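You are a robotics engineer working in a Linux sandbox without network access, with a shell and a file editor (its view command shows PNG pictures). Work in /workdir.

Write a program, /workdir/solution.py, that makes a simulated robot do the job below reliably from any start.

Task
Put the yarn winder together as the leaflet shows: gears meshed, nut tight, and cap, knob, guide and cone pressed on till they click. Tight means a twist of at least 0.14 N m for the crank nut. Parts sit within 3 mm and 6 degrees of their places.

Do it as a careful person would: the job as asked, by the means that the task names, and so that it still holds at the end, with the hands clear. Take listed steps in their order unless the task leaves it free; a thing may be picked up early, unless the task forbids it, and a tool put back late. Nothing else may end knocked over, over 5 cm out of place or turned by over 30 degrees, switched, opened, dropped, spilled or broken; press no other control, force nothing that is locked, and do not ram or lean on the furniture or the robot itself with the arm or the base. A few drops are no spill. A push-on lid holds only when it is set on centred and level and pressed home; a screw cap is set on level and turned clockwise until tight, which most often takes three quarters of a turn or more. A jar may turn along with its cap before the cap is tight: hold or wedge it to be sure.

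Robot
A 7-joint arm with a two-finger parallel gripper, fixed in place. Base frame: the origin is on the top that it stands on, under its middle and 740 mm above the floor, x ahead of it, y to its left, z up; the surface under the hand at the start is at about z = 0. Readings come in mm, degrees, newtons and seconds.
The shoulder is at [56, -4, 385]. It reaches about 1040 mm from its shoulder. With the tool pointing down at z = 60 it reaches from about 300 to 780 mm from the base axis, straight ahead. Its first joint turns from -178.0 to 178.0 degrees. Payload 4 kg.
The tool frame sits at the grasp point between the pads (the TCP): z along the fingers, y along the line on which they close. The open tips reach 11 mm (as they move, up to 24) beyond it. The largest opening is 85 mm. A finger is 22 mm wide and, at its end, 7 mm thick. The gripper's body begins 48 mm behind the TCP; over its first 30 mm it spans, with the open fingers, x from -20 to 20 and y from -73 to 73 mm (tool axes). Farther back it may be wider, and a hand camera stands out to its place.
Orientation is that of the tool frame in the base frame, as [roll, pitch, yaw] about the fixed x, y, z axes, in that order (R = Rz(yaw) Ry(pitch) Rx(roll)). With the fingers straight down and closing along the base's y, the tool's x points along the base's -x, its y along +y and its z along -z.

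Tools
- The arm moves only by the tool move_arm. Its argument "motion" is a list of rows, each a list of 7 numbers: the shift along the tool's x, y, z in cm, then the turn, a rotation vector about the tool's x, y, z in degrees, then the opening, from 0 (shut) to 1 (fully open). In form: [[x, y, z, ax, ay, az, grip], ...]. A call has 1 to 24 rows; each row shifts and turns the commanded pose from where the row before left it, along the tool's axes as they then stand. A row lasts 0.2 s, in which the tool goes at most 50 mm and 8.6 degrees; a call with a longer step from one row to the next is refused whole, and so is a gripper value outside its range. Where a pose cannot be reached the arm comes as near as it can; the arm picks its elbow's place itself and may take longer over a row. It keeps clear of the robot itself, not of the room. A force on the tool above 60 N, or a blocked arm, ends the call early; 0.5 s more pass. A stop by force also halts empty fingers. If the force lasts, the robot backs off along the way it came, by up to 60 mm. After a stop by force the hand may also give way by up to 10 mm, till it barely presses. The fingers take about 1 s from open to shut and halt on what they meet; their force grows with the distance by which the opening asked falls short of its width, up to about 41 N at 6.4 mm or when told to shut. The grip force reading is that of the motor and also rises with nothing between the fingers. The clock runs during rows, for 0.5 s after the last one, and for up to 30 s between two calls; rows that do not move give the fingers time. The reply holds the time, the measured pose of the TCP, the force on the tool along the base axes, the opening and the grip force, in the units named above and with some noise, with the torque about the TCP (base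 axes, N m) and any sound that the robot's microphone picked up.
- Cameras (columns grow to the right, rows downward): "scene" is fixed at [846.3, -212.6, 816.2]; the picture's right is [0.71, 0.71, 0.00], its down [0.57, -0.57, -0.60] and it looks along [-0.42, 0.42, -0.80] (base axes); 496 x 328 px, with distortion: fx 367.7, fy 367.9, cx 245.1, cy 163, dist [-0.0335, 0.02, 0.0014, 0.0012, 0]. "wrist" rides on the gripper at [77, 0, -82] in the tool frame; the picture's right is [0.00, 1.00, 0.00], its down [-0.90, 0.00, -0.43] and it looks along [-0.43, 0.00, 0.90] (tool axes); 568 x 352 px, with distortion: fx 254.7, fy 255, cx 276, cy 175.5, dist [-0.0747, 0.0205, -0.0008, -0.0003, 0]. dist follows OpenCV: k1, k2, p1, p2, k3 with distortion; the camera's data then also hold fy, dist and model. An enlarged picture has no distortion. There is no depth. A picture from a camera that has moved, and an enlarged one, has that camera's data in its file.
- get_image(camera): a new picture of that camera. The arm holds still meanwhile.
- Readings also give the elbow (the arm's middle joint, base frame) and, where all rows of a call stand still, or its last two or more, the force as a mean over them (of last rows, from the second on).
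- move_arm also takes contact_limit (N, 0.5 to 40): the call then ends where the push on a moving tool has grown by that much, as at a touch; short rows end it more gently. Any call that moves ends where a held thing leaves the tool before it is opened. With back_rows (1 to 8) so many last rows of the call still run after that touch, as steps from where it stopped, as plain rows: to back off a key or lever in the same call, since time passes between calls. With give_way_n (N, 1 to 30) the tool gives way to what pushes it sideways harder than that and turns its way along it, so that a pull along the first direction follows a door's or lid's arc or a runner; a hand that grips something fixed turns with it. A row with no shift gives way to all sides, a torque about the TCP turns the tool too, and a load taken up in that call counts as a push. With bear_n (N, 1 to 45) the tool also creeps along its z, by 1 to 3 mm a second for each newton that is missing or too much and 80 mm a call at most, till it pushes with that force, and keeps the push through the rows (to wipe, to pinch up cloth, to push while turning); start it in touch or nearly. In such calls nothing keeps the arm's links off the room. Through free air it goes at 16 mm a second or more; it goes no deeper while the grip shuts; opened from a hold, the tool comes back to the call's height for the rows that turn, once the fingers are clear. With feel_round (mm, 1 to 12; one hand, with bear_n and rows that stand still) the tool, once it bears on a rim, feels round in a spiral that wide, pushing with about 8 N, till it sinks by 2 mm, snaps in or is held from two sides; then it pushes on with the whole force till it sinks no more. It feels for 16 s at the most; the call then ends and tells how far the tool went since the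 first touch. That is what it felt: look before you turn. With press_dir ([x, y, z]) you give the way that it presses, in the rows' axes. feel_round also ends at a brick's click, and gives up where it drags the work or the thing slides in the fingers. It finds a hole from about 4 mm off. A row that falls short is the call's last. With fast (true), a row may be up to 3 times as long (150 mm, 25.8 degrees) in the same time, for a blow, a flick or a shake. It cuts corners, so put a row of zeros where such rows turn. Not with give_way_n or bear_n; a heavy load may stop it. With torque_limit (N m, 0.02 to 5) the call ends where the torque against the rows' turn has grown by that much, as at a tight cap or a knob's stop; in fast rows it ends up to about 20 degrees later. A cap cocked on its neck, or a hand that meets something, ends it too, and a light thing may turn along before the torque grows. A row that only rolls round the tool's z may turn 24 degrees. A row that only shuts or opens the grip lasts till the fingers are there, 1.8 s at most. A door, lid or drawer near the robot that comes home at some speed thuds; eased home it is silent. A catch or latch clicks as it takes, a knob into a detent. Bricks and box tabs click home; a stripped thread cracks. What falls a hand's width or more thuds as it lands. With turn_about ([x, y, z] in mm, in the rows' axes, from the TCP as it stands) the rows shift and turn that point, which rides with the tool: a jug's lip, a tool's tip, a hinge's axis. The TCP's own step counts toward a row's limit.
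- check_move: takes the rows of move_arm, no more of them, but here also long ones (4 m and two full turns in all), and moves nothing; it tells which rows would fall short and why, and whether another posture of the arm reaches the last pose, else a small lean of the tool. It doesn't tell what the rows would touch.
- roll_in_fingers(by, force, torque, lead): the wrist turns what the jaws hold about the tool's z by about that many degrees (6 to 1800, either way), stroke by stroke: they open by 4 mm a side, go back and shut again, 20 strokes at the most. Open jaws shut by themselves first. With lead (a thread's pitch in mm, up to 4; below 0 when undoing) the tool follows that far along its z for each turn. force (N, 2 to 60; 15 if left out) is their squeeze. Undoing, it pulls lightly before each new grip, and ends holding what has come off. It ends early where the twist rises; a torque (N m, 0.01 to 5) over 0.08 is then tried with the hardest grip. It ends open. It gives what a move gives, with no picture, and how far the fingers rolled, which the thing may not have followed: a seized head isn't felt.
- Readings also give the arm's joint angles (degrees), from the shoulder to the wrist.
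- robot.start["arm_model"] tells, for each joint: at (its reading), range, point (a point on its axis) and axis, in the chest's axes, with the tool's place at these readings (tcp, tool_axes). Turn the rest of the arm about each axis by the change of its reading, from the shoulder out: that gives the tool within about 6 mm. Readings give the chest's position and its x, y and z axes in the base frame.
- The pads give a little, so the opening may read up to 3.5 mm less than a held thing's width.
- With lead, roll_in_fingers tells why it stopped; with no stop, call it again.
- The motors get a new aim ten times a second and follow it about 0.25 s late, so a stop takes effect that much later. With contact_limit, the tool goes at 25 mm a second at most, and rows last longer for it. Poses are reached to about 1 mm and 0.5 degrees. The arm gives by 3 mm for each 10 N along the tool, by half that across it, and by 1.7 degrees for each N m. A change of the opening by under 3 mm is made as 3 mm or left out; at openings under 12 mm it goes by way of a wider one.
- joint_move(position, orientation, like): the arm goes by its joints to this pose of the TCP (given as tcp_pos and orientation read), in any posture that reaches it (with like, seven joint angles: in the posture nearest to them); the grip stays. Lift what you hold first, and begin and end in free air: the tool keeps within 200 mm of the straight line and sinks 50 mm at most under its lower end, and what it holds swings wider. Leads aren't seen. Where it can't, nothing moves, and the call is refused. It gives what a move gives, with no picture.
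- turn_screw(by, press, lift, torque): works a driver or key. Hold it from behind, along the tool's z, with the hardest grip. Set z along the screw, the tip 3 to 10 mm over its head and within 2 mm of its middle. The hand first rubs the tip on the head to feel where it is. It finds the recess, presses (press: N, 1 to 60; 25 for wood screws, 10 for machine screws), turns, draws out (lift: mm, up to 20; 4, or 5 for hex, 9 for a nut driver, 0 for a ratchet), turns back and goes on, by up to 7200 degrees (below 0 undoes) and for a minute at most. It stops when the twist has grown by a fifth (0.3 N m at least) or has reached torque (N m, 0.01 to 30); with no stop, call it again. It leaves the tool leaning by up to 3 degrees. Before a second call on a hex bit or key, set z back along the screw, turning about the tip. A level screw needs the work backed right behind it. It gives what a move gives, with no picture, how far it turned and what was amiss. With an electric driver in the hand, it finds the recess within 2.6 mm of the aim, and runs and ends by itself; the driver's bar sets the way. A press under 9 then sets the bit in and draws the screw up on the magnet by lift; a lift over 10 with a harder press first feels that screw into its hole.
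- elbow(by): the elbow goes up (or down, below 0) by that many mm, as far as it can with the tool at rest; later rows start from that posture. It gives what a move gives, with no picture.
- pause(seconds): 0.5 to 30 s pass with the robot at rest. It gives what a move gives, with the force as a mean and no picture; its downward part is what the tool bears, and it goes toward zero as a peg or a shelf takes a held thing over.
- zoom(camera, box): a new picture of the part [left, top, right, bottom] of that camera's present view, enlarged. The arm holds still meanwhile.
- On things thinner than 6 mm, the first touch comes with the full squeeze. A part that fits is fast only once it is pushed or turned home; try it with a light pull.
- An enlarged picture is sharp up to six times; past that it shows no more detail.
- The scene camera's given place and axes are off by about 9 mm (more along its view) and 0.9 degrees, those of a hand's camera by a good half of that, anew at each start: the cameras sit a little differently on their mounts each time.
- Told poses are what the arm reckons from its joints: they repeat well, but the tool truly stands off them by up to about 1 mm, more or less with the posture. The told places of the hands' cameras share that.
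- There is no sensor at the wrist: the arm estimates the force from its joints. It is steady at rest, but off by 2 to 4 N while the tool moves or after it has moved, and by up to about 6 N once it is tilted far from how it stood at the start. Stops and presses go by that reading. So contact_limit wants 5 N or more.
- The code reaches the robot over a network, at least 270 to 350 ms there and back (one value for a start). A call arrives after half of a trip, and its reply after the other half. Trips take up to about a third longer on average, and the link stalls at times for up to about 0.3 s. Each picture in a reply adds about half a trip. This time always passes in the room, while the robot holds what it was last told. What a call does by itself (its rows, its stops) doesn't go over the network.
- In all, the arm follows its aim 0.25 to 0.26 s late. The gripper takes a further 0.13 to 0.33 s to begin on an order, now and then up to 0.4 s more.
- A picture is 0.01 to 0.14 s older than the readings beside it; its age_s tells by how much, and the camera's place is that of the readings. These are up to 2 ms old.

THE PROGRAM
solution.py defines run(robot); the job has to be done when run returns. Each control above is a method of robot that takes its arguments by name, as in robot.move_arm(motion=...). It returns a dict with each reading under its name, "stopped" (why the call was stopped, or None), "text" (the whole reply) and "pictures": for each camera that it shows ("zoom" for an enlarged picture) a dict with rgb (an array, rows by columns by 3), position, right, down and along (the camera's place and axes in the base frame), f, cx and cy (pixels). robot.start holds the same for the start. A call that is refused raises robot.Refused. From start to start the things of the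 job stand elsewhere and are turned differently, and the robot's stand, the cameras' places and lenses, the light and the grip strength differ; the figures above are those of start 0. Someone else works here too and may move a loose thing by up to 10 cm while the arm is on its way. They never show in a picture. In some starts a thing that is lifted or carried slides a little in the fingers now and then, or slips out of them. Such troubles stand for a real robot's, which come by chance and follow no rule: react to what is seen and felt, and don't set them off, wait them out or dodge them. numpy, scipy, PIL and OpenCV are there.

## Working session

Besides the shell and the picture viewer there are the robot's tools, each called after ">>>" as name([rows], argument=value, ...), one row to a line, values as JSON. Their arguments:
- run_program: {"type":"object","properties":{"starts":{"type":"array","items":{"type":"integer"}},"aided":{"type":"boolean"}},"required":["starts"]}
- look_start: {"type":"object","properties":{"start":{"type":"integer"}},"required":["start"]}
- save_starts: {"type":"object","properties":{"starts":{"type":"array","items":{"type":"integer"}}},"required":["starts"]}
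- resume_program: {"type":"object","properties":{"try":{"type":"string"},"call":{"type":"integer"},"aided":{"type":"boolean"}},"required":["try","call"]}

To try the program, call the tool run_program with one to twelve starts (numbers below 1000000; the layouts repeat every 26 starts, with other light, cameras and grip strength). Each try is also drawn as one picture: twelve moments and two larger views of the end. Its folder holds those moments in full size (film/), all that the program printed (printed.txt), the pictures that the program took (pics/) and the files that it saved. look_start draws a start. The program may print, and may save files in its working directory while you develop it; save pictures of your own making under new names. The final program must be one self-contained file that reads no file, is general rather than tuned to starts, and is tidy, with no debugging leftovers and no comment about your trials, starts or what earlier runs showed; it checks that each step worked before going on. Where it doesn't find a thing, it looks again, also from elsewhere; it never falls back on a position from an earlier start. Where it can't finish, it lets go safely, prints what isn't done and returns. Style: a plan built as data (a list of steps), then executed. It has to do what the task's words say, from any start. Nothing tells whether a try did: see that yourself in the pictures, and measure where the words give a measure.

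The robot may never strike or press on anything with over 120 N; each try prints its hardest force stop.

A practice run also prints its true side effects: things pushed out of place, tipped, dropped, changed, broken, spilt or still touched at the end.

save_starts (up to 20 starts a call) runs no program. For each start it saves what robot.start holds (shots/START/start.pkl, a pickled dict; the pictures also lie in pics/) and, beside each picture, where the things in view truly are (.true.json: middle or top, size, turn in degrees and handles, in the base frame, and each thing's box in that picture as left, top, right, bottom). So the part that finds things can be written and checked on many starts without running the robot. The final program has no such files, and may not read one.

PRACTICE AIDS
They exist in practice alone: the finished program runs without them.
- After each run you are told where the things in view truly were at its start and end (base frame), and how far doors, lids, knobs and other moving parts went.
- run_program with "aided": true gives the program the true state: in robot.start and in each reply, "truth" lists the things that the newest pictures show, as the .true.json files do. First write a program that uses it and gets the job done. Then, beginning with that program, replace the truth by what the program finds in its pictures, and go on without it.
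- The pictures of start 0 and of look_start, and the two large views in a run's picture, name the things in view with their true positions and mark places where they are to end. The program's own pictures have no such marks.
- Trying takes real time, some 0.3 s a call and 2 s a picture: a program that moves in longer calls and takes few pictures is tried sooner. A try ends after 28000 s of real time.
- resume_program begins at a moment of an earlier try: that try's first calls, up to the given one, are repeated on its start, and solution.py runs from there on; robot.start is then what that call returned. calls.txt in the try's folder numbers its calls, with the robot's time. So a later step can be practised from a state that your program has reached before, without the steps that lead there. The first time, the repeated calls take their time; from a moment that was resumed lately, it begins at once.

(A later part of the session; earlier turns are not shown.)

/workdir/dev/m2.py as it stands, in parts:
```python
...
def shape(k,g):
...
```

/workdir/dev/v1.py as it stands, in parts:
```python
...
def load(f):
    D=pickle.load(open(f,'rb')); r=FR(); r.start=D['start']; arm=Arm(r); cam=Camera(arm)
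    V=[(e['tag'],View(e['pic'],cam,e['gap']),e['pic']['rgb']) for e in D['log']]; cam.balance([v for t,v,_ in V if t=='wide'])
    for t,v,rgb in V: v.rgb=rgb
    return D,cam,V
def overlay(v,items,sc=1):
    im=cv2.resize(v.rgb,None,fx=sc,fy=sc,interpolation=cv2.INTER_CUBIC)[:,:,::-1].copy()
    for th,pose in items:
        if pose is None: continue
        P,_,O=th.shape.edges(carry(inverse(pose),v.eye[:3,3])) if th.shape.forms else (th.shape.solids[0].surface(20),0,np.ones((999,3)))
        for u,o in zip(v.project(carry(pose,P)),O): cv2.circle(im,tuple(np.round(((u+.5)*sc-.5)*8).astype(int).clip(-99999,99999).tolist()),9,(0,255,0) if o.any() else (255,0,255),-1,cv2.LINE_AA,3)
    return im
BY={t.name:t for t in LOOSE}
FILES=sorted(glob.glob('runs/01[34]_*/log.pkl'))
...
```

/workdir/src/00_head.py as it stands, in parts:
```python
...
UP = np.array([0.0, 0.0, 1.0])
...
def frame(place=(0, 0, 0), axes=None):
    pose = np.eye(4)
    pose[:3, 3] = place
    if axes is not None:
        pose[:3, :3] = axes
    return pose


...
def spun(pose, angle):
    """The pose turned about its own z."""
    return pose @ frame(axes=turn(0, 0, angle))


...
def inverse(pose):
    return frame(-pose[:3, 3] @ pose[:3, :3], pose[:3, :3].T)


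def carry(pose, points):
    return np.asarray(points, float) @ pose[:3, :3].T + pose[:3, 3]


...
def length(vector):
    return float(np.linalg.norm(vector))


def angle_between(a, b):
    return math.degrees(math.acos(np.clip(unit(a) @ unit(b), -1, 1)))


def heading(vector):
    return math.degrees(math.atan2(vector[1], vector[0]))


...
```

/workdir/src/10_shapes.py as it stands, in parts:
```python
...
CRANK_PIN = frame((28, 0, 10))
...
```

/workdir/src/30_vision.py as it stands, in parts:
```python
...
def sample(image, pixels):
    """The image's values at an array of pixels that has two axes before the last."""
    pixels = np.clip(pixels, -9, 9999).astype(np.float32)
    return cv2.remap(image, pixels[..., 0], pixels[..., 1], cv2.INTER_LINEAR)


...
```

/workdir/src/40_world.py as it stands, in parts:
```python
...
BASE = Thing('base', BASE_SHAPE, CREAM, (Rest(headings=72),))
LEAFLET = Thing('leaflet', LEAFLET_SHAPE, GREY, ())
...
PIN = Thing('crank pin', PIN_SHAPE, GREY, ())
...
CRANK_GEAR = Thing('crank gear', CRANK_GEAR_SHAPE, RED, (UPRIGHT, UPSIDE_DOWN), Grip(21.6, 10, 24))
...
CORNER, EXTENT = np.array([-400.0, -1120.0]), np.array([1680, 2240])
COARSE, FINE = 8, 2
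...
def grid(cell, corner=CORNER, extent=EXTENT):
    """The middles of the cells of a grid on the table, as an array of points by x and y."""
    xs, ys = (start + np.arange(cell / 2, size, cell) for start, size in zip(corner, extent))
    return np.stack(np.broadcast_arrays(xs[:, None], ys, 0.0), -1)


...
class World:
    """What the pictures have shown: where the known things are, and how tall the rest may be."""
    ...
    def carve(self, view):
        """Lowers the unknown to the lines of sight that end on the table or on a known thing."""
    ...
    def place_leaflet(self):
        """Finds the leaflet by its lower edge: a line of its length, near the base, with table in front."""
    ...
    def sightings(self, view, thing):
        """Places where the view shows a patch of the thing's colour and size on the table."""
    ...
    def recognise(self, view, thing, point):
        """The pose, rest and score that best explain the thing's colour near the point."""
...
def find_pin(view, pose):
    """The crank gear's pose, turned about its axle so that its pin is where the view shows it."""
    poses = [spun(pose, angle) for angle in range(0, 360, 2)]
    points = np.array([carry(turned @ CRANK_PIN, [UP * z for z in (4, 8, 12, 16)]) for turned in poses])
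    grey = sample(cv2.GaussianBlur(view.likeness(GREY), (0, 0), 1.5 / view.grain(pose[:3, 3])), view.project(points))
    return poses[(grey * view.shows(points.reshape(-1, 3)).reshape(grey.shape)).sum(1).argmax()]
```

```bash
cd /workdir && cat src/40_world.py dev/v1.py dev/x1.py
```

```text
# --------------------------------------------------------------------------------------- things

@dataclass(frozen=True, eq=False)
class Grip:
    """The round stretch of a part that the pads close on, and the slant at which that is best done."""
    width: float
    low: float
    high: float
    slant: float = 0.0
    axis: np.ndarray = field(default_factory=frame)


@dataclass(frozen=True, eq=False)
class Rest:
    """A way to lie: the tilts of the thing's axis, and how many headings and rolls tell it apart."""
    tilts: tuple = (0,)
    headings: int = 1
    rolls: int = 1
    floor: float = 0.0
    slack: tuple = (10, 10, 0.5, 0.3, 0.3, 10)


@dataclass(frozen=True, eq=False)
class Thing:
    """Its first rest is the one that it comes in. `sure` is the score that proves a find."""
    name: str
    shape: Shape
    colour: Colour
    rests: tuple
    grip: Grip = None
    sure: float = 0.45

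    def laid(self, axes, floor=0.0):
        """The pose with these axes that has its middle over the origin and its foot on `floor`."""
        middle = axes @ self.shape.middle
        return frame((-middle[0], -middle[1], floor - (self.shape.cloud @ axes[2]).min()), axes)

    @functools.cache
    def resting(self, rest):
        axis = self.grip.axis[:3, :3] if self.grip else np.eye(3)
        return np.array([self.laid(pointing(yaw, tilt) @ turn(0, 0, roll) @ axis.T, rest.floor)
                         for tilt in rest.tilts for yaw in np.arange(0, 360, 360 / rest.headings)
                         for roll in np.arange(0, 360, 360 / rest.rolls)])


def toppled(*tilts, rolls=1):
    return Rest(tilts, 24, rolls, slack=(10, 10, 6, 10, 10, 10))


UPRIGHT, UPSIDE_DOWN = Rest(), Rest((180,))

BASE = Thing('base', BASE_SHAPE, CREAM, (Rest(headings=72),))
LEAFLET = Thing('leaflet', LEAFLET_SHAPE, GREY, ())
BLOCK = Thing('peg block', BLOCK_SHAPE, WOOD, (Rest(headings=48),))
PIN = Thing('crank pin', PIN_SHAPE, GREY, ())
SMALL_GEAR = Thing('small gear', SMALL_GEAR_SHAPE, GREY, (UPRIGHT, toppled(105)), Grip(19, 10, 40))
IDLER = Thing('idler gear', IDLER_SHAPE, YELLOW, (UPRIGHT, UPSIDE_DOWN), Grip(19, 10, 24))
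CRANK_GEAR = Thing('crank gear', CRANK_GEAR_SHAPE, RED, (UPRIGHT, UPSIDE_DOWN), Grip(21.6, 10, 24))
NUT = Thing('crank nut', NUT_SHAPE, GREY, (UPRIGHT, toppled(90)), Grip(26, 0, 15))
CAP = Thing('axle cap', CAP_SHAPE, BLUE, (UPRIGHT, UPSIDE_DOWN, toppled(90)), Grip(18, 0, 13))
KNOB = Thing('crank knob', KNOB_SHAPE, WOOD, (Rest((90,), 36), UPRIGHT), Grip(17, 10, 37, 54))
GUIDE = Thing('yarn guide', GUIDE_SHAPE, GREY, (Rest(headings=12, floor=4), toppled(90, rolls=4)),
              Grip(16, 22, 49, 54))
CONE = Thing('winding cone', CONE_SHAPE, WHITE, (toppled(107, 92, 77, rolls=8), Rest((180,), 24)),
             Grip(35, 8, 50, 63, BARREL))
LOOSE = (BLOCK, CONE, CRANK_GEAR, IDLER, SMALL_GEAR, GUIDE, NUT, KNOB, CAP)


# ---------------------------------------------------------------------------------------- world

CORNER, EXTENT = np.array([-400.0, -1120.0]), np.array([1680, 2240])
COARSE, FINE = 8, 2
BARE, TALL = -99.0, 900.0


def grid(cell, corner=CORNER, extent=EXTENT):
    """The middles of the cells of a grid on the table, as an array of points by x and y."""
    xs, ys = (start + np.arange(cell / 2, size, cell) for start, size in zip(corner, extent))
    return np.stack(np.broadcast_arrays(xs[:, None], ys, 0.0), -1)


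class Room:
    """The height of everything that is in the hand's way, over each spot of the table."""

    def __init__(self, unknown, clouds):
        self.heights = np.kron(unknown, np.ones((COARSE // FINE,) * 2, np.float32))
        for cloud in clouds:
            np.maximum.at(self.heights, self.cells(cloud), cloud[:, 2])
        self.grown = {}

    def cells(self, points):
        return tuple(np.clip(((points[..., i] - CORNER[i]) / FINE).astype(int), 0, self.heights.shape[i] - 1)
                     for i in (0, 1))

    def clears(self, poses, cloud, margin):
        """For each pose, whether the cloud stays `margin` from everything and above the table."""
        if margin not in self.grown:
            cells = round(margin / FINE)
            square = cv2.dilate(self.heights, np.ones((2 * (cells // 2) + 1,) * 2, np.uint8))
            cross = cv2.getStructuringElement(cv2.MORPH_CROSS, (3, 3))
            self.grown[margin] = np.maximum(cv2.dilate(square, cross, iterations=cells - cells // 2), 0) + margin / 2
        points = cloud @ poses[:, :3, :3].transpose(0, 2, 1) + poses[:, None, :3, 3]
        return (points[..., 2] > self.grown[margin][self.cells(points)]).all(1)

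    def space(self, points):
        """How far each point on the table is from the nearest thing."""
        taken = cv2.dilate(self.heights, np.ones((3, 3), np.uint8)) > 0
        return cv2.distanceTransform(np.uint8(~taken), cv2.DIST_L2, 5)[self.cells(points)] * FINE


class World:
    """What the pictures have shown: where the known things are, and how tall the rest may be."""

    def __init__(self, camera):
        self.camera = camera
        self.poses = {}
        self.doubted = set(LOOSE)
        self.fallen = set()
        self.fixed = {BASE, LEAFLET}
        self.ground = grid(COARSE)
        self.unknown = np.full(self.ground.shape[:2], TALL, np.float32)

    def solids(self, *without):
        return [solid.moved(pose) for thing, pose in self.poses.items() if thing not in without
                for solid in thing.shape.solids]

    def middle(self, thing):
        return carry(self.poses[thing], thing.shape.middle)

    def room(self, *without):
        out = self.ground - SHOULDER
        radius, ahead = np.hypot(out[..., 0], out[..., 1]), out[..., 0] > 0.45 * np.abs(out[..., 1])
        unknown = np.where(radius < np.where(ahead, 490, 230), np.minimum(self.unknown, 300), self.unknown)
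        unknown[STAND.solids[0].distance(self.ground) < 12] = BARE
        if LEAFLET in self.poses:
            unknown[LEAFLET_SHAPE.solids[1].moved(self.poses[LEAFLET]).distance(self.ground) < 14] = BARE
        return Room(unknown, [STAND.cloud] + [carry(pose, thing.shape.cloud) for thing, pose in self.poses.items()
                                              if thing not in without])

    def carve(self, view):
        """Lowers the unknown to the lines of sight that end on the table or on a known thing."""
        free = cv2.morphologyEx(np.uint8(view.likeness(TABLE) > 0.5), cv2.MORPH_CLOSE, np.ones((3, 3), np.uint8))
        count, labels, stats, _ = cv2.connectedComponentsWithStats(free)
        free = (labels > 0) & (stats[labels, cv2.CC_STAT_AREA] > 1500)
        free = (free | view.cover(self.solids(LEAFLET, *self.doubted), 4)) & ~view.cover(view.hand, 3)
        for level in range(0, 450, 15):
            higher = self.unknown > level
            columns, rows = np.round(np.clip(view.project(self.ground[higher] + UP * level), -1, 9999)).astype(int).T
            seen = (columns >= 0) & (rows >= 0) & (columns < view.size[1]) & (rows < view.size[0])
            seen[seen] = free[rows[seen], columns[seen]]
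            self.unknown[higher] = np.where(seen, level or BARE, self.unknown[higher])

    def place_leaflet(self):
        """Finds the leaflet by its lower edge: a line of its length, near the base, with table in front."""
        along = np.arange(-200, 201, 10)
        marks = [(x, y, -1) for x in along for y in (10, 26)] + [(x, y, 1) for x in along for y in (-10, -22)]
        marks = np.array(marks + [(x, y, 3) for x in (-238, -224, 224, 238) for y in (-10, 0, 10)], float)
        first = np.clip((self.poses[BASE][:2, 3] - CORNER) // COARSE - 70, 0, None).astype(int)
        bare = np.float32(self.unknown[first[0]:first[0] + 141, first[1]:first[1] + 141] < 0) * 2 - 1
        best = 0.0
        for yaw in range(0, 360, 2):
            kernel = np.zeros((63, 63), np.float32)
            cells = np.round(marks[:, :2] @ turn(0, 0, yaw)[:2, :2].T / COARSE).astype(int) + 31
            np.add.at(kernel, tuple(cells.T), marks[:, 2] / np.abs(marks[:, 2]).sum())
            _, score, _, (j, i) = cv2.minMaxLoc(cv2.matchTemplate(bare, kernel, cv2.TM_CCORR))
            if score > max(best, 0.55):
                best = score
                self.poses[LEAFLET] = frame(self.ground[first[0] + i + 31, first[1] + j + 31], turn(0, 0, yaw))

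    def evidence(self, view, thing):
        """For each pixel: 1 where it may show the thing, below 0 where it shows something else."""
        like = view.likeness(thing.colour)
        evidence = 1.3 * like - 0.3 - 0.7 * view.likeness(TABLE)
        alike = [other for other in self.poses if other not in (thing, *self.doubted)
                 and (other is LEAFLET or abs(other.colour.hue - thing.colour.hue) < 1
                      or (other is BASE and thing.colour is GREY))]
        others = [solid.moved(self.poses[other]) for other in alike for solid in other.shape.solids]
        evidence[view.cover(view.hand + others, 2)] = -0.1
        return evidence

    def sightings(self, view, thing):
        """Places where the view shows a patch of the thing's colour and size on the table."""
        usual = thing.resting(thing.rests[0])[0]
        solids = sorted(thing.shape.solids, key=lambda solid: -solid.half.prod())
        size, height = np.sqrt(np.sort(solids[0].half)[1:].prod()), carry(usual, solids[0].pose[:3, 3])[2]
        centre = self.poses.get(BASE, frame(view.eye[:3, 3]))[:2, 3]
        points = grid(max(2.5, size / 4), centre - 620, (1240, 1240)) + UP * height
        pixels, spread = view.project(points), size / max(2.5, size / 4)
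        like = sample(np.maximum(self.evidence(view, thing), 0), pixels)
        table = cv2.GaussianBlur(sample(view.likeness(TABLE), pixels), (0, 0), 1.6 * spread)
        near, round_about = (cv2.GaussianBlur(like, (0, 0), k * spread) for k in (0.55, 1.6))
        promise = (near - round_about) * np.minimum(table * 4, 1)
        peaks = (promise > 0.15) & (promise == ndimage.maximum_filter(promise, int(3 * spread)))
        return list(points[peaks][np.argsort(-promise[peaks])])

    def recognise(self, view, thing, point):
        """The pose, rest and score that best explain the thing's colour near the point."""
        evidence, blockers = self.evidence(view, thing), self.solids(thing, *self.doubted)
        best = None, None, 0.0
        for rest in thing.rests:
            poses = thing.resting(rest).copy()
            poses[:, :2, 3] += view.at_height(view.project(point), carry(poses[0], thing.shape.middle)[2])[:2]
            tried = []
            for pose, fill in match_silhouettes(view, evidence, thing.shape, poses):
                if fill < 0.15 or len(tried) == (6 if rest.rolls > 1 else 2):
                    break
                if all(length(turn_of(pose[:3, :3] @ other[:3, :3].T)) > 40 for other in tried):
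                    tried.append(pose)
                    reach = max(2.0, thing.shape.radius / 10)
                    pose, score = fit(thing, pose, [view], rest.slack, blockers, reaches=(reach, reach / 2, 1, 0.6))
                    score *= 1.0 if rest is thing.rests[0] else 0.9
                    best = max(best, (pose, rest, score), key=lambda find: find[2])
            if best[2] > thing.sure and thing not in self.fallen:
                break
        return best

    def examine(self, thing, point):
        """Takes a close picture at the point and, if the thing is there, notes its pose."""
        view = self.camera.close(point, 1.25 * thing.shape.radius + 12)
        pose, _, score = self.recognise(view, thing, point)
        if score < thing.sure:
            return None
        self.poses[thing] = find_pin(view, pose) if thing is CRANK_GEAR else pose
        self.doubted.discard(thing)
        return view

    def has_left(self, view, thing):
        """Whether the view shows bare table where the thing was."""
        bulk = max(thing.shape.solids, key=lambda solid: solid.half.prod())
        points = carry(self.poses[thing] @ bulk.pose, circle(8) * bulk.half * 0.5)
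        points = points[view.shows(points, self.solids(thing), 8)]
        return len(points) > 4 and sample(view.likeness(TABLE), view.project(points)[None]).mean() > 0.35

    def glance(self):
        """Takes a wide picture, notices what has moved, and seeks all that is in doubt."""
        view = self.camera.wide()
        self.doubted |= {thing for thing in self.poses if thing not in self.fixed and self.has_left(view, thing)}
        for thing in LOOSE:
            if thing in self.doubted:
                points = self.sightings(view, thing)[:3]
                if thing is GUIDE and BLOCK in self.poses:
                    points[:0] = [carry(self.poses[BLOCK] @ hole, thing.shape.middle) for hole in BLOCK_HOLES]
                any(view.shows(point[None], border=6)[0] and self.examine(thing, point) for point in points)
        self.carve(view)


def find_pin(view, pose):
    """The crank gear's pose, turned about its axle so that its pin is where the view shows it."""
    poses = [spun(pose, angle) for angle in range(0, 360, 2)]
    points = np.array([carry(turned @ CRANK_PIN, [UP * z for z in (4, 8, 12, 16)]) for turned in poses])
    grey = sample(cv2.GaussianBlur(view.likeness(GREY), (0, 0), 1.5 / view.grain(pose[:3, 3])), view.project(points))
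    return poses[(grey * view.shows(points.reshape(-1, 3)).reshape(grey.shape)).sum(1).argmax()]
# offline: sightings on wides + recognise on stored zooms
import pickle,glob,cv2,numpy as np,sys,time
sys.path.insert(0,'dev'); from fit0 import grid as mont
exec(''.join(open(f).read() for f in sorted(glob.glob('src/[0-4]*.py'))))
np.set_printoptions(precision=2,suppress=True,linewidth=200)
class FR: pass
def load(f):
    D=pickle.load(open(f,'rb')); r=FR(); r.start=D['start']; arm=Arm(r); cam=Camera(arm)
    V=[(e['tag'],View(e['pic'],cam,e['gap']),e['pic']['rgb']) for e in D['log']]; cam.balance([v for t,v,_ in V if t=='wide'])
    for t,v,rgb in V: v.rgb=rgb
    return D,cam,V
def overlay(v,items,sc=1):
    im=cv2.resize(v.rgb,None,fx=sc,fy=sc,interpolation=cv2.INTER_CUBIC)[:,:,::-1].copy()
    for th,pose in items:
        if pose is None: continue
        P,_,O=th.shape.edges(carry(inverse(pose),v.eye[:3,3])) if th.shape.forms else (th.shape.solids[0].surface(20),0,np.ones((999,3)))
        for u,o in zip(v.project(carry(pose,P)),O): cv2.circle(im,tuple(np.round(((u+.5)*sc-.5)*8).astype(int).clip(-99999,99999).tolist()),9,(0,255,0) if o.any() else (255,0,255),-1,cv2.LINE_AA,3)
    return im
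BY={t.name:t for t in LOOSE}
FILES=sorted(glob.glob('runs/01[34]_*/log.pkl'))
if __name__=='__main__':
    res={}; ims=[]
    for f in FILES:
        D,cam,V=load(f); W=World(cam); t0=time.time(); out=[]
        wides=[v for t,v,_ in V if t=='wide']; best=(None,None,0)
        for v in wides:
            for p in W.sightings(v,BASE)[:2]:
                r=W.recognise(v,BASE,p); out.append(round(r[2],2))
                if r[2]>best[2]: best=r; bv=v
        W.poses[BASE]=best[0]
        for v in wides: W.carve(v)
        W.place_leaflet(); L=W.poses.get(LEAFLET); lt=min((t for n,t in D['truth'].items() if n.startswith('leaflet')),key=lambda t:length(np.array(t['centre'])-best[0][:3,3]))
        print(f[9:16],out,best[0][:2,3].round(0),round(heading(best[0][:3,0])),'leaf',None if L is None else ((carry(L,(0,92,133))-lt['centre']).round(0),round(wrapped(heading(L[:3,0])-lt['yaw']))),round(time.time()-t0,1))
        ims.append(overlay(bv,[(BASE,best[0])]+([(LEAFLET,L)] if L is not None else []))[:260])
    mont([cv2.resize(i,None,fx=.7,fy=.7,interpolation=cv2.INTER_AREA) for i in ims],4,'out/a.png')


import pickle, time
def run(robot):
    np.set_printoptions(suppress=True,linewidth=200,precision=1)
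    arm=Arm(robot); log=[]
    w=robot.start['pictures']['wrist']
    def cam(p): return frame(p['position'],np.array([p['right'],p['down'],p['along']]).T)
    CAM=inverse(arm.pose)@cam(w)
    K=np.array([[w['f'],0,w['cx']],[0,w['fy'],w['cy']],[0,0,1]])
    def shot(tag,box):
        r=robot.zoom(camera='wrist',box=box); log.append(dict(tag=tag,pic=r['pictures']['zoom'],tool=arm.pose,gap=arm.gap)); return r
    p=arm.pose[:3,3]-SHOULDER*(1,1,0); r=np.hypot(*p[:2])
    up=shifted(arm.pose,UP*(400-p[2])); inn=shifted(up,-unit(p*(1,1,0))*max(0,r-430))
    arm.opening=0; arm.follow(line(arm.pose,up)+line(up,inn))
    sg=np.sign(arm.joints[6])
    az=[-50,0,50] if p[1]<0 else [50,0,-50]
    truth={}; done=set()
    for i,a in enumerate(az):
        arm.take_posture(frame(SHOULDER*(1,1,0)+turn(0,0,a)@(370,0,500),turn(0,0,a+sg*160)@DOWN))
        r=shot('wide',[0,0,568,352])
        for t in r['truth']: truth[t['name']+('' if t['name'] not in truth or np.allclose(truth[t['name']]['centre'],t['centre'],atol=20) else '2')]=t
        C=arm.pose@CAM
        for t in r['truth']:
            if t['name'] in ('small gear','idler gear','crank gear','crank nut','crank knob','yarn guide','winding cone','axle cap') and t['name'] not in done:
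                q=carry(inverse(C),t['centre']); u,v=cv2.projectPoints(q[None],np.zeros(3),np.zeros(3),K,np.array(w['dist']))[0][0,0]
                h=max(29.4,w['f']*(max(t['size'])*.6+15)/q[2]); ww=h*568/352
                if not(60<u<508 and 25<v<240 and (v<180 or abs(u-276)>90)): continue
                done.add(t['name']); shot(t['name'],[int(max(0,u-ww)),int(max(0,v-h)),int(min(568,u+ww)),int(min(352,v+h))])
    print(len(done))
    pickle.dump(dict(log=log,truth=truth,start={k:v for k,v in robot.start.items()}),open('log.pkl','wb'))
```

```bash
cd /workdir && python - <<'E'
import re
s=open('dev/v1.py').read()
s=s.replace("key=lambda t:length(np.array(t['centre'])-best[0][:3,3]))","key=lambda t:length(np.array(t['centre'])-best[0][:3,3]),default=dict(centre=[0,0,0],yaw=0))")
open('dev/v1.py','w').write(s)
E
time python dev/v1.py; python - <<'E'
import pickle
D=pickle.load(open('/workdir/runs/013_start52/log.pkl','rb'))
for k,v in D['truth'].items(): print(k,v)
E
```

```text
start52 [0.02, 0.49, 0.47, 0.5, 0.0] [425. 250.] 0 leaf (array([ 51., 153., 133.]), 118) 1.7
start53 [0.27, 0.02, 0.46, 0.46, 0.5, 0.29] [519. 240.] 0 leaf (array([476., 504., 133.]), 0) 2.0
start54 [0.01, 0.36, 0.3, 0.28, 0.0] [523. 296.] 1 leaf (array([521., 584., 133.]), 2) 1.7
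start55 [0.01, 0.17, 0.4, 0.29, 0.28, 0.46] [479. 300.] 0 leaf (array([476., 568., 133.]), 0) 1.9
start56 [0.0, 0.5, 0.32, 0.02, 0.45] [570. 295.] -1 leaf (array([580., 552., 133.]), 0) 1.7
start57 [0.02, 0.5, 0.54, 0.25, 0.0, 0.2] [477. 246.] -1 leaf (array([468., 520., 133.]), 0) 2.2
start58 [0.02, 0.48, 0.0, 0.48, 0.0, 0.21] [474. 250.] 1 leaf (array([530., 487., 133.]), 6) 2.5
start59 [0.58, 0.0, 0.54, 0.23, 0.2, 0.55] [446.  18.] -135 leaf (array([ 634., -152.,  133.]), -138) 2.5
start60 [0.0, 0.42, 0.44, 0.03, 0.0] [372. 300.] 0 leaf (array([326., 552., 133.]), 4) 2.0
start61 [0.49, 0.31, 0.51, 0.27, 0.51, 0.5] [577. 290.] 0 leaf (array([572., 560., 133.]), 0) 2.0
start62 [0.0, 0.51, 0.56, 0.32, 0.0] [426. 296.] 0 leaf (array([412., 568., 133.]), 0) 1.7
start63 [0.01, 0.4, 0.35, 0.21, 0.01] [425. 302.] 1 leaf (array([ 59., 145., 133.]), 118) 1.8
start65 [0.51, 0.0, 0.0, 0.5, 0.01, 0.26] [ 543. -136.] -45 leaf (array([748.,  62., 133.]), -44) 1.8
start66 [0.02, 0.41, 0.24, 0.31, 0.01] [429. 293.] 0 leaf (array([348., 544., 133.]), 0) 1.4
start67 [0.01, 0.45, 0.54, 0.23, 0.0] [521. 292.] 0 leaf (array([564., 536., 133.]), 0) 1.8
start68 [0.01, 0.17, 0.44, 0.0, 0.0] [478. 293.] 0 leaf (array([474., 568., 133.]), -4) 1.3
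start69 [0.54, 0.0, 0.0, 0.0, 0.41, 0.02] [480. -64.] -45 leaf (array([670., 132., 133.]), -46) 1.7
start70 [0.02, 0.38, 0.37, 0.44, 0.0] [518. 285.] 0 leaf (array([588., 520., 133.]), 0) 1.6
start71 [0.01, 0.47, 0.49, 0.25, 0.0, 0.17] [519. 247.] 1 leaf (array([508., 512., 133.]), 0) 2.2
start73 [0.42, 0.1, 0.38, 0.25, 0.09, 0.24] [443.  24.] -135 leaf (array([ 636., -134.,  133.]), -136) 2.0
start74 [0.0, 0.39, 0.48, 0.1, 0.0] [477. 292.] 0 leaf (array([500., 544., 133.]), 0) 1.5
start75 [0.52, 0.27, 0.42, 0.3, 0.02, 0.27] [470. -63.] -45 leaf (array([662., 132., 133.]), -46) 1.6
start76 [0.26, 0.22, 0.18, 0.01, 0.03, 0.19] [ 284. -381.] -94 leaf (array([ 536., -502.,  133.]), -86) 1.5
start77 [0.01, 0.45, 0.39, 0.32, 0.0] [420. 287.] 0 leaf (array([399., 544., 133.]), -2) 1.3
small gear {'name': 'small gear', 'centre': [486.0, 365.0, 27.0], 'size': [39.0, 38.0, 54.0], 'yaw': -62.0, 'tilt': 0, 'foot_top_z': [0.0, 54.0]}
idler gear {'name': 'idler gear', 'centre': [64.0, 281.0, 12.0], 'size': [59.0, 58.0, 24.0], 'yaw': 165.0, 'tilt': 0, 'foot_top_z': [0.0, 24.0]}
crank gear {'name': 'crank gear', 'centre': [397.0, 100.0, 13.0], 'size': [84.0, 84.0, 26.0], 'yaw': 139.0, 'tilt': 0, 'foot_top_z': [0.0, 26.0]}
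crank nut {'name': 'crank nut', 'centre': [421.0, 364.0, 8.0], 'size': [26.0, 26.0, 15.0], 'yaw': 151.0, 'tilt': 0, 'foot_top_z': [0.0, 15.0]}
axle cap {'name': 'axle cap', 'centre': [726.0, 174.0, 8.0], 'size': [18.0, 18.0, 15.0], 'yaw': 143.0, 'tilt': 0, 'foot_top_z': [0.0, 15.0]}
crank knob {'name': 'crank knob', 'centre': [547.0, 130.0, 9.0], 'size': [17.0, 17.0, 40.0], 'yaw': -142.0, 'tilt': 90, 'foot_top_z': [0.0, 17.0]}
yarn guide {'name': 'yarn guide', 'centre': [722.0, 291.0, 69.0], 'size': [22.0, 17.0, 131.0], 'yaw': 2.0, 'tilt': 0, 'foot_top_z': [4.0, 135.0]}
winding cone {'name': 'winding cone', 'centre': [532.0, 351.0, 39.0], 'size': [87.0, 86.0, 113.0], 'yaw': 17.0, 'tilt': 85, 'foot_top_z': [-16.0, 94.0]}
real	0m48.895s
user	0m50.742s
sys	0m0.764s
```

View /workdir/out/a.png

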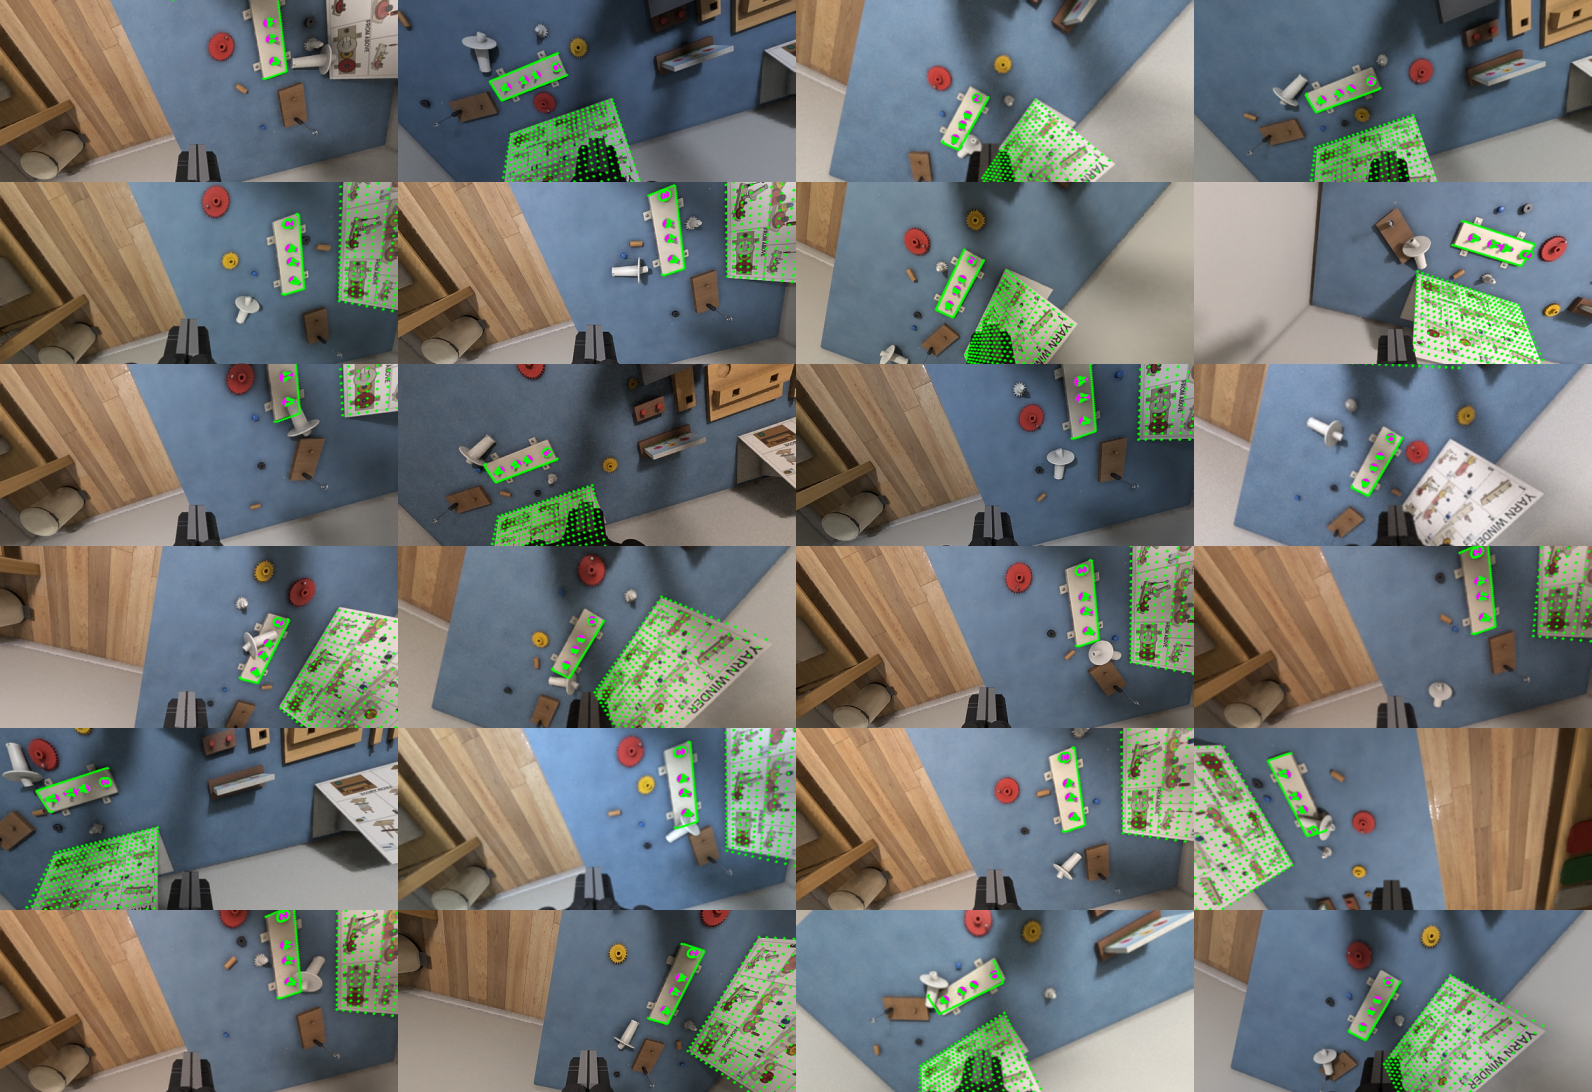

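```bash
cd /workdir && cat > dev/v2.py <<'E'
import sys; sys.path.insert(0,'dev')
from v1 import *
import os
def prep(f):
    D,cam,V=load(f); W=World(cam); wides=[v for t,v,_ in V if t=='wide']
    c='out/cache_'+f[9:16]+'.pkl'
    if os.path.exists(c): W.poses[BASE]=pickle.load(open(c,'rb'))
    else:
        best=(None,None,0)
        for v in wides:
            for p in W.sightings(v,BASE)[:2]:
                r=W.recognise(v,BASE,p)
                if r[2]>best[2]: best=r
        W.poses[BASE]=best[0]; pickle.dump(best[0],open(c,'wb'))
    for v in wides: W.carve(v)
    W.place_leaflet()
    return D,cam,V,W,wides
if __name__=='__main__':
    names=sys.argv[1:]; ims=[]
    for f in FILES:
        D,cam,V,W,wides=prep(f); out=[]
        for t,v,_ in V:
            if t in names:
                th=BY[t]; tr=D['truth'][t]; t0=time.time()
                pose,rest,score=W.recognise(v,th,np.array(tr['centre'])+(3,-3,0))
                if pose is not None and th is CRANK_GEAR: pose=find_pin(v,pose)
                if pose is None: out.append(f'{t}: none'); ims.append(overlay(v,[])); continue
                out.append(f"{t}: s={score:.2f} rest={th.rests.index(rest)} d={(carry(pose,th.shape.middle)-tr['centre']).round(0)} yaw={heading(pose[:3,2] if tr['tilt']>20 else pose[:3,0]):.0f}/{tr['yaw']:.0f} tilt={angle_between(pose[:3,2],UP):.0f}/{tr['tilt']} {time.time()-t0:.1f}s")
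                im=overlay(v,[(th,pose)]+([(PIN,pose@CRANK_PIN)] if th is CRANK_GEAR else [])); cv2.putText(im,f'{f[14:16]} {score:.2f}',(110,30),0,1,(0,255,255),2); ims.append(im)
        print(f[9:16],' | '.join(out))
    mont([cv2.resize(i[:,i.shape[1]//2-176:i.shape[1]//2+176],(260,260),interpolation=cv2.INTER_AREA) for i in ims],6,'out/a.png')
E
python - <<'E'
s=open('/workdir/src/40_world.py').read()
old=s[s.index("    def place_leaflet"):s.index("    def evidence")]
new='''    def place_leaflet(self):
        """Finds the leaflet by its lower edge: a line of its length that faces the base, with table in front."""
        along = np.arange(-200, 201, 10)
        marks = [(x, y, -1) for x in along for y in (10, 26)] + [(x, y, 1) for x in along for y in (-10, -22)]
        marks = np.array(marks + [(x, y, 3) for x in (-238, -224, 224, 238) for y in (-10, 0, 10)], float)
        bare = np.float32(self.unknown < 0) * 2 - 1
        best = 0.45
        for yaw in range(-24, 25, 2):
            axes = spun(self.poses[BASE], yaw)[:3, :3]
            feet = carry(self.poses[BASE], grid(4, (-200, 50), (400, 300)).reshape(-1, 3))
            cells = (feet[:, None, :2] + marks[:, :2] @ axes[:2, :2].T - CORNER) / COARSE - 0.5
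            scores = sample(bare, cells[..., ::-1]) @ marks[:, 2] / np.abs(marks[:, 2]).sum()
            if scores.max() > best:
                best, self.poses[LEAFLET] = scores.max(), frame(feet[scores.argmax()] * (1, 1, 0), axes)

'''
open('/workdir/src/40_world.py','w').write(s.replace(old,new))
E
time python dev/v2.py 'winding cone'
```

```text
start52 winding cone: s=0.57 rest=0 d=[-2.  4.  5.] yaw=-98/17 tilt=85/85 0.8s
start53 winding cone: s=0.49 rest=0 d=[-7.  7.  7.] yaw=43/-49 tilt=89/88 0.6s
start54 winding cone: s=0.59 rest=0 d=[-5.  2. 15.] yaw=15/106 tilt=111/110 0.6s
start55 winding cone: s=0.59 rest=0 d=[-2.  6. 12.] yaw=-141/-43 tilt=91/110 0.5s
start56 winding cone: s=0.55 rest=0 d=[-9. -8.  8.] yaw=-20/92 tilt=86/85 0.4s
start57 winding cone: s=0.71 rest=0 d=[-4. -2.  3.] yaw=-98/15 tilt=85/85 0.4s
start58 winding cone: s=0.58 rest=0 d=[-3.  8. 18.] yaw=89/175 tilt=102/102 0.6s
start59 winding cone: s=0.51 rest=0 d=[14. -6.  3.] yaw=-1/100 tilt=97/113 0.6s
start60 winding cone: s=0.49 rest=0 d=[-9.  2.  5.] yaw=-149/-55 tilt=82/92 0.4s
start61 winding cone: s=0.58 rest=0 d=[ 5. -2. -5.] yaw=-148/-55 tilt=88/88 0.4s
start62 winding cone: s=0.51 rest=0 d=[ -6.   4. -14.] yaw=8/97 tilt=124/88 0.6s
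start63 winding cone: s=0.62 rest=0 d=[ 1.  8. -0.] yaw=-86/159 tilt=85/85 0.5s
start65 winding cone: s=0.56 rest=0 d=[-1. -8. 11.] yaw=98/-165 tilt=83/100 0.5s
start66 winding cone: s=0.57 rest=0 d=[ 2. -3.  6.] yaw=-76/-179 tilt=122/117 0.5s
start67 winding cone: s=0.49 rest=0 d=[-7. -5.  4.] yaw=79/164 tilt=106/102 0.6s
start68 winding cone: s=0.49 rest=0 d=[-0.  8.  9.] yaw=4/90 tilt=95/94 0.6s
start69 winding cone: s=0.65 rest=0 d=[-1. -5.  9.] yaw=-141/105 tilt=85/85 0.6s
start70 winding cone: s=0.31 rest=0 d=[-14.  -7.   4.] yaw=-62/54 tilt=64/111 0.8s
start71 winding cone: s=0.65 rest=0 d=[-4.  7.  0.] yaw=137/-138 tilt=103/102 0.7s
start73 winding cone: s=0.55 rest=0 d=[1. 7. 9.] yaw=-51/40 tilt=103/100 0.6s
start74 winding cone: s=0.55 rest=0 d=[ 1. -4.  5.] yaw=144/-133 tilt=112/111 0.6s
start75 winding cone: s=0.62 rest=0 d=[-4. -7.  2.] yaw=117/4 tilt=85/85 0.6s
start76 winding cone: s=0.53 rest=0 d=[-7.  2.  3.] yaw=-33/69 tilt=112/109 0.6s
start77 winding cone: s=0.51 rest=0 d=[-8. -5. -1.] yaw=51/144 tilt=89/83 0.5s
real	2m1.527s
user	2m46.041s
sys	0m5.929s
```

View /workdir/out/a.png

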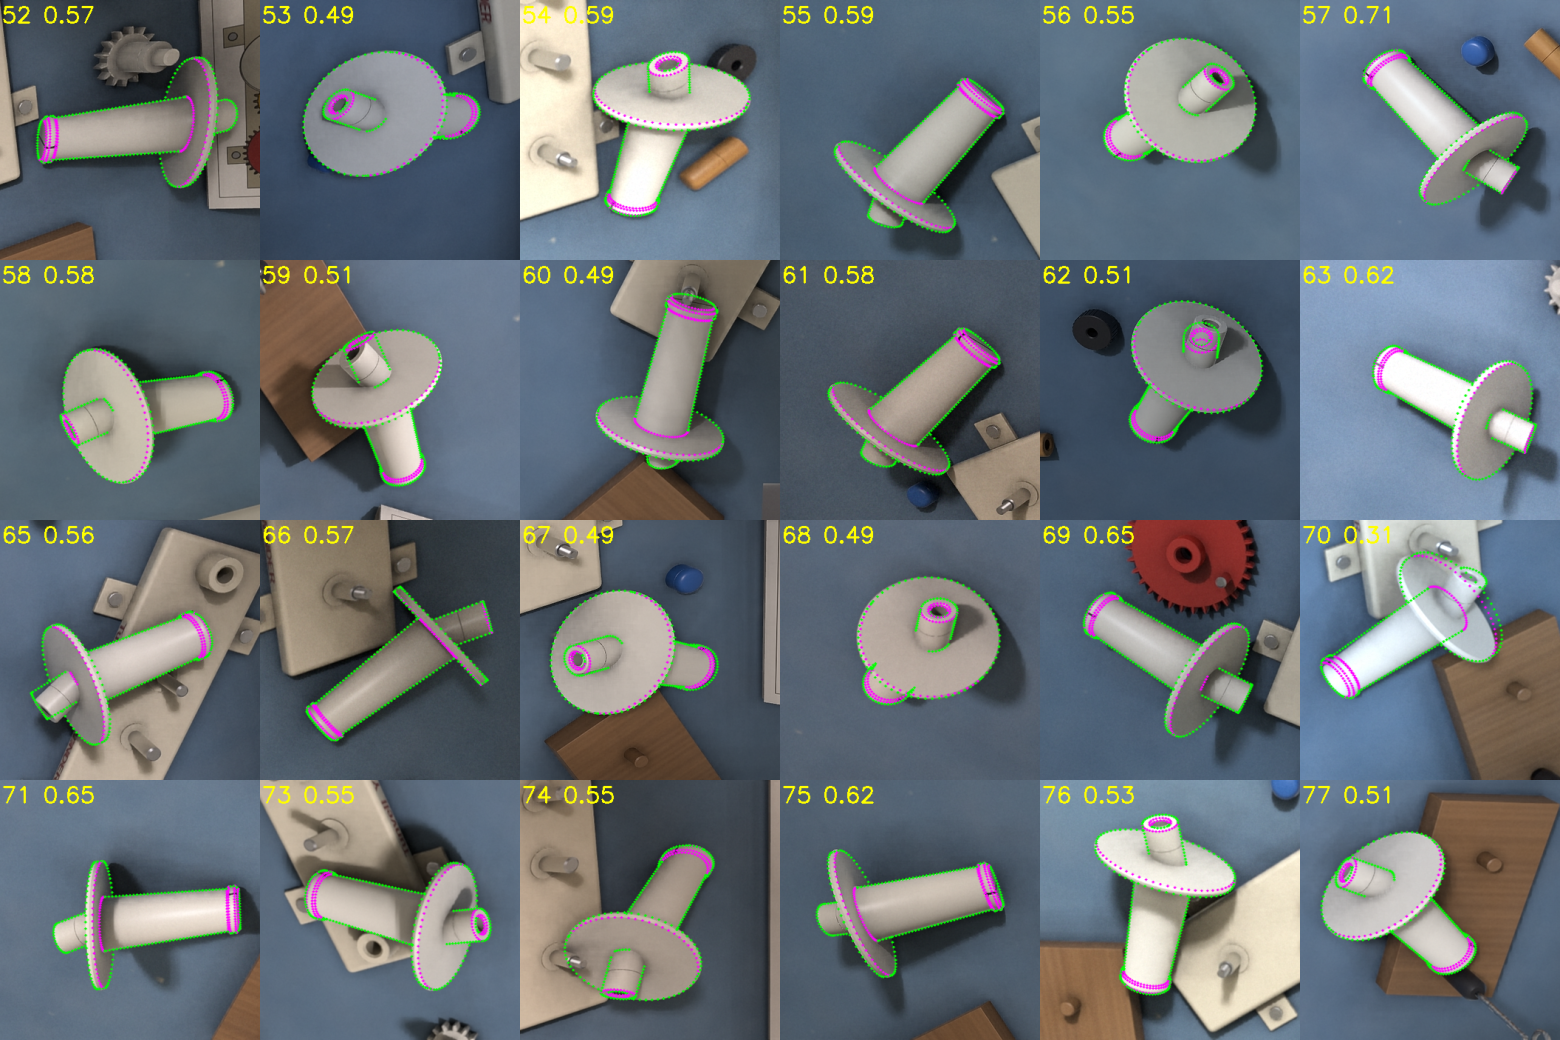

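```bash
cd /workdir && sed -i 's/grid(4, (-200, 50), (400, 300))/grid(6, (-150, 50), (300, 300))/' src/40_world.py && python - <<'E'
s=open('/workdir/dev/v2.py').read()
s=s.replace("""    for v in wides: W.carve(v)
    W.place_leaflet()
""","""    c='out/cachel_'+f[9:16]+'.pkl'
    if os.path.exists(c): W.poses[LEAFLET],W.unknown=pickle.load(open(c,'rb'))
    else:
        for v in wides: W.carve(v)
        W.place_leaflet(); pickle.dump((W.poses[LEAFLET],W.unknown),open(c,'wb'))
        print('leaf',(inverse(W.poses[BASE])@W.poses[LEAFLET])[:2,3].round(0),round(heading((inverse(W.poses[BASE])@W.poses[LEAFLET])[:3,0])))
""")
open('/workdir/dev/v2.py','w').write(s)
E
export OMP_NUM_THREADS=1; time python dev/v2.py 'crank knob' 'axle cap'
```

```text
leaf [-15. 167.] 2
start52 axle cap: s=0.79 rest=0 d=[ 1.  5. -1.] yaw=-0/143 tilt=0/0 0.0s | crank knob: s=0.88 rest=0 d=[-0.  3. -0.] yaw=-141/-142 tilt=90/90 0.1s
leaf [-45. 173.] 0
start53 axle cap: none | crank knob: s=0.75 rest=0 d=[-2. 10. -1.] yaw=-95/85 tilt=90/90 0.1s
leaf [  3. 191.] 0
start54 axle cap: s=0.79 rest=0 d=[-3. -1. -1.] yaw=-0/129 tilt=0/0 0.0s | crank knob: s=0.79 rest=0 d=[ 3. 13. -0.] yaw=-64/29 tilt=90/90 0.1s
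leaf [ -9. 179.] 0
start55 axle cap: s=0.69 rest=0 d=[ 1.  5. -1.] yaw=-0/-10 tilt=0/0 0.0s | crank knob: s=0.92 rest=0 d=[ 6.  8. -0.] yaw=136/136 tilt=90/90 0.1s
leaf [  3. 167.] 0
start56 axle cap: s=0.88 rest=0 d=[-5.  0. -1.] yaw=-0/44 tilt=0/0 0.0s | crank knob: s=0.89 rest=0 d=[-3.  2. -0.] yaw=-116/-115 tilt=90/90 0.1s
leaf [ -3. 185.] 2
start57 axle cap: s=0.77 rest=0 d=[-3. -1. -1.] yaw=-0/77 tilt=0/0 0.0s | crank knob: s=0.95 rest=0 d=[-3. -1. -0.] yaw=71/72 tilt=90/90 0.1s
leaf [ 69. 143.] 6
start58 axle cap: s=0.87 rest=0 d=[ 4.  7. -1.] yaw=-0/-21 tilt=0/0 0.0s | crank knob: s=0.81 rest=0 d=[ 1.  4. -0.] yaw=-131/-130 tilt=90/90 0.1s
leaf [-21. 161.] -2
start59 axle cap: s=0.66 rest=0 d=[10. -3. -1.] yaw=0/117 tilt=0/0 0.0s | crank knob: s=0.75 rest=0 d=[ 9. -1. -0.] yaw=-84/96 tilt=90/90 0.1s
leaf [-27. 161.] 6
start60 axle cap: s=0.78 rest=0 d=[-6.  1. -1.] yaw=-0/122 tilt=0/0 0.0s | crank knob: s=0.94 rest=0 d=[-7.  4. -1.] yaw=87/87 tilt=90/90 0.1s
leaf [ -3. 179.] 0
start61 crank knob: s=0.80 rest=0 d=[ -6. -14.  -1.] yaw=-38/-38 tilt=90/90 0.1s | axle cap: s=0.69 rest=0 d=[ 0. -3. -0.] yaw=-0/-106 tilt=0/0 0.0s
leaf [ -9. 179.] 0
start62 axle cap: s=0.64 rest=0 d=[-1.  2. -1.] yaw=-0/-130 tilt=0/0 0.0s | crank knob: s=0.86 rest=0 d=[-6.  6. -0.] yaw=122/-58 tilt=90/90 0.1s
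leaf [ -3. 179.] -2
start63 axle cap: s=0.22 rest=0 d=[ 1.  7. -1.] yaw=-0/-72 tilt=0/0 0.2s | crank knob: s=0.84 rest=0 d=[ 2. -1. -0.] yaw=-94/-94 tilt=90/90 0.1s
leaf [  3. 191.] 0
start65 crank knob: s=0.94 rest=0 d=[ 1. -9. -0.] yaw=-114/-114 tilt=90/90 0.1s | axle cap: s=0.87 rest=0 d=[  8. -10.  -1.] yaw=0/65 tilt=0/0 0.0s
leaf [-75. 161.] 2
start66 axle cap: s=0.74 rest=0 d=[ 2. -3. -0.] yaw=-0/102 tilt=0/0 0.0s | crank knob: s=0.72 rest=0 d=[ 4. -4. -0.] yaw=-154/25 tilt=90/90 0.1s
leaf [ 51. 149.] -2
start67 axle cap: s=0.68 rest=0 d=[-4. -3. -0.] yaw=-0/147 tilt=0/0 0.0s | crank knob: s=0.93 rest=0 d=[-3. -1. -1.] yaw=-60/-60 tilt=90/90 0.1s
leaf [ -9. 185.] -2
start68 axle cap: s=0.67 rest=0 d=[ 5.  5. -1.] yaw=-0/95 tilt=0/0 0.0s | crank knob: s=0.73 rest=0 d=[ 4.  4. -0.] yaw=-137/42 tilt=90/90 0.1s
leaf [ -9. 185.] 0
start69 axle cap: s=0.80 rest=0 d=[-2. -4. -1.] yaw=0/102 tilt=0/0 0.0s | crank knob: s=0.79 rest=0 d=[-5. -2. -0.] yaw=130/-51 tilt=90/90 0.1s
leaf [ 69. 143.] 0
start70 axle cap: s=0.65 rest=0 d=[-0. -0. -1.] yaw=-0/-176 tilt=0/0 0.0s | crank knob: s=0.81 rest=0 d=[ 3. -1. -1.] yaw=82/-99 tilt=90/90 0.1s
leaf [ -9. 173.] -2
start71 crank knob: s=0.91 rest=0 d=[-2.  3. -1.] yaw=84/173 tilt=90/90 0.1s | axle cap: s=0.73 rest=0 d=[-7.  3. -1.] yaw=-0/-163 tilt=0/0 0.0s
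leaf [-27. 155.] 0
start73 axle cap: s=0.75 rest=0 d=[ 6.  4. -1.] yaw=0/-51 tilt=0/0 0.0s | crank knob: s=0.68 rest=0 d=[ 3.  6. -0.] yaw=88/-92 tilt=90/90 0.1s
leaf [ 27. 161.] 0
start74 axle cap: s=0.75 rest=0 d=[ 6. -4. -0.] yaw=-0/-83 tilt=0/0 0.0s | crank knob: s=0.74 rest=0 d=[ 4. -1. -0.] yaw=-64/-63 tilt=90/90 0.1s
leaf [  3. 185.] 0
start75 axle cap: s=0.69 rest=0 d=[-5. -9. -1.] yaw=0/-23 tilt=0/0 0.0s | crank knob: s=0.90 rest=0 d=[-6. -7. -0.] yaw=168/-11 tilt=90/90 0.1s
leaf [123. 173.] 8
start76 axle cap: s=0.79 rest=0 d=[-6.  1. -1.] yaw=-0/170 tilt=0/0 0.0s | crank knob: s=0.91 rest=0 d=[-10.   6.  -1.] yaw=143/143 tilt=90/90 0.1s
leaf [-21. 167.] 0
start77 axle cap: s=0.80 rest=0 d=[-6. -6. -1.] yaw=-0/-174 tilt=0/0 0.0s | crank knob: s=0.91 rest=0 d=[-6. -7. -1.] yaw=156/158 tilt=90/90 0.1s
real	0m38.495s
user	0m38.405s
sys	0m1.373s
```

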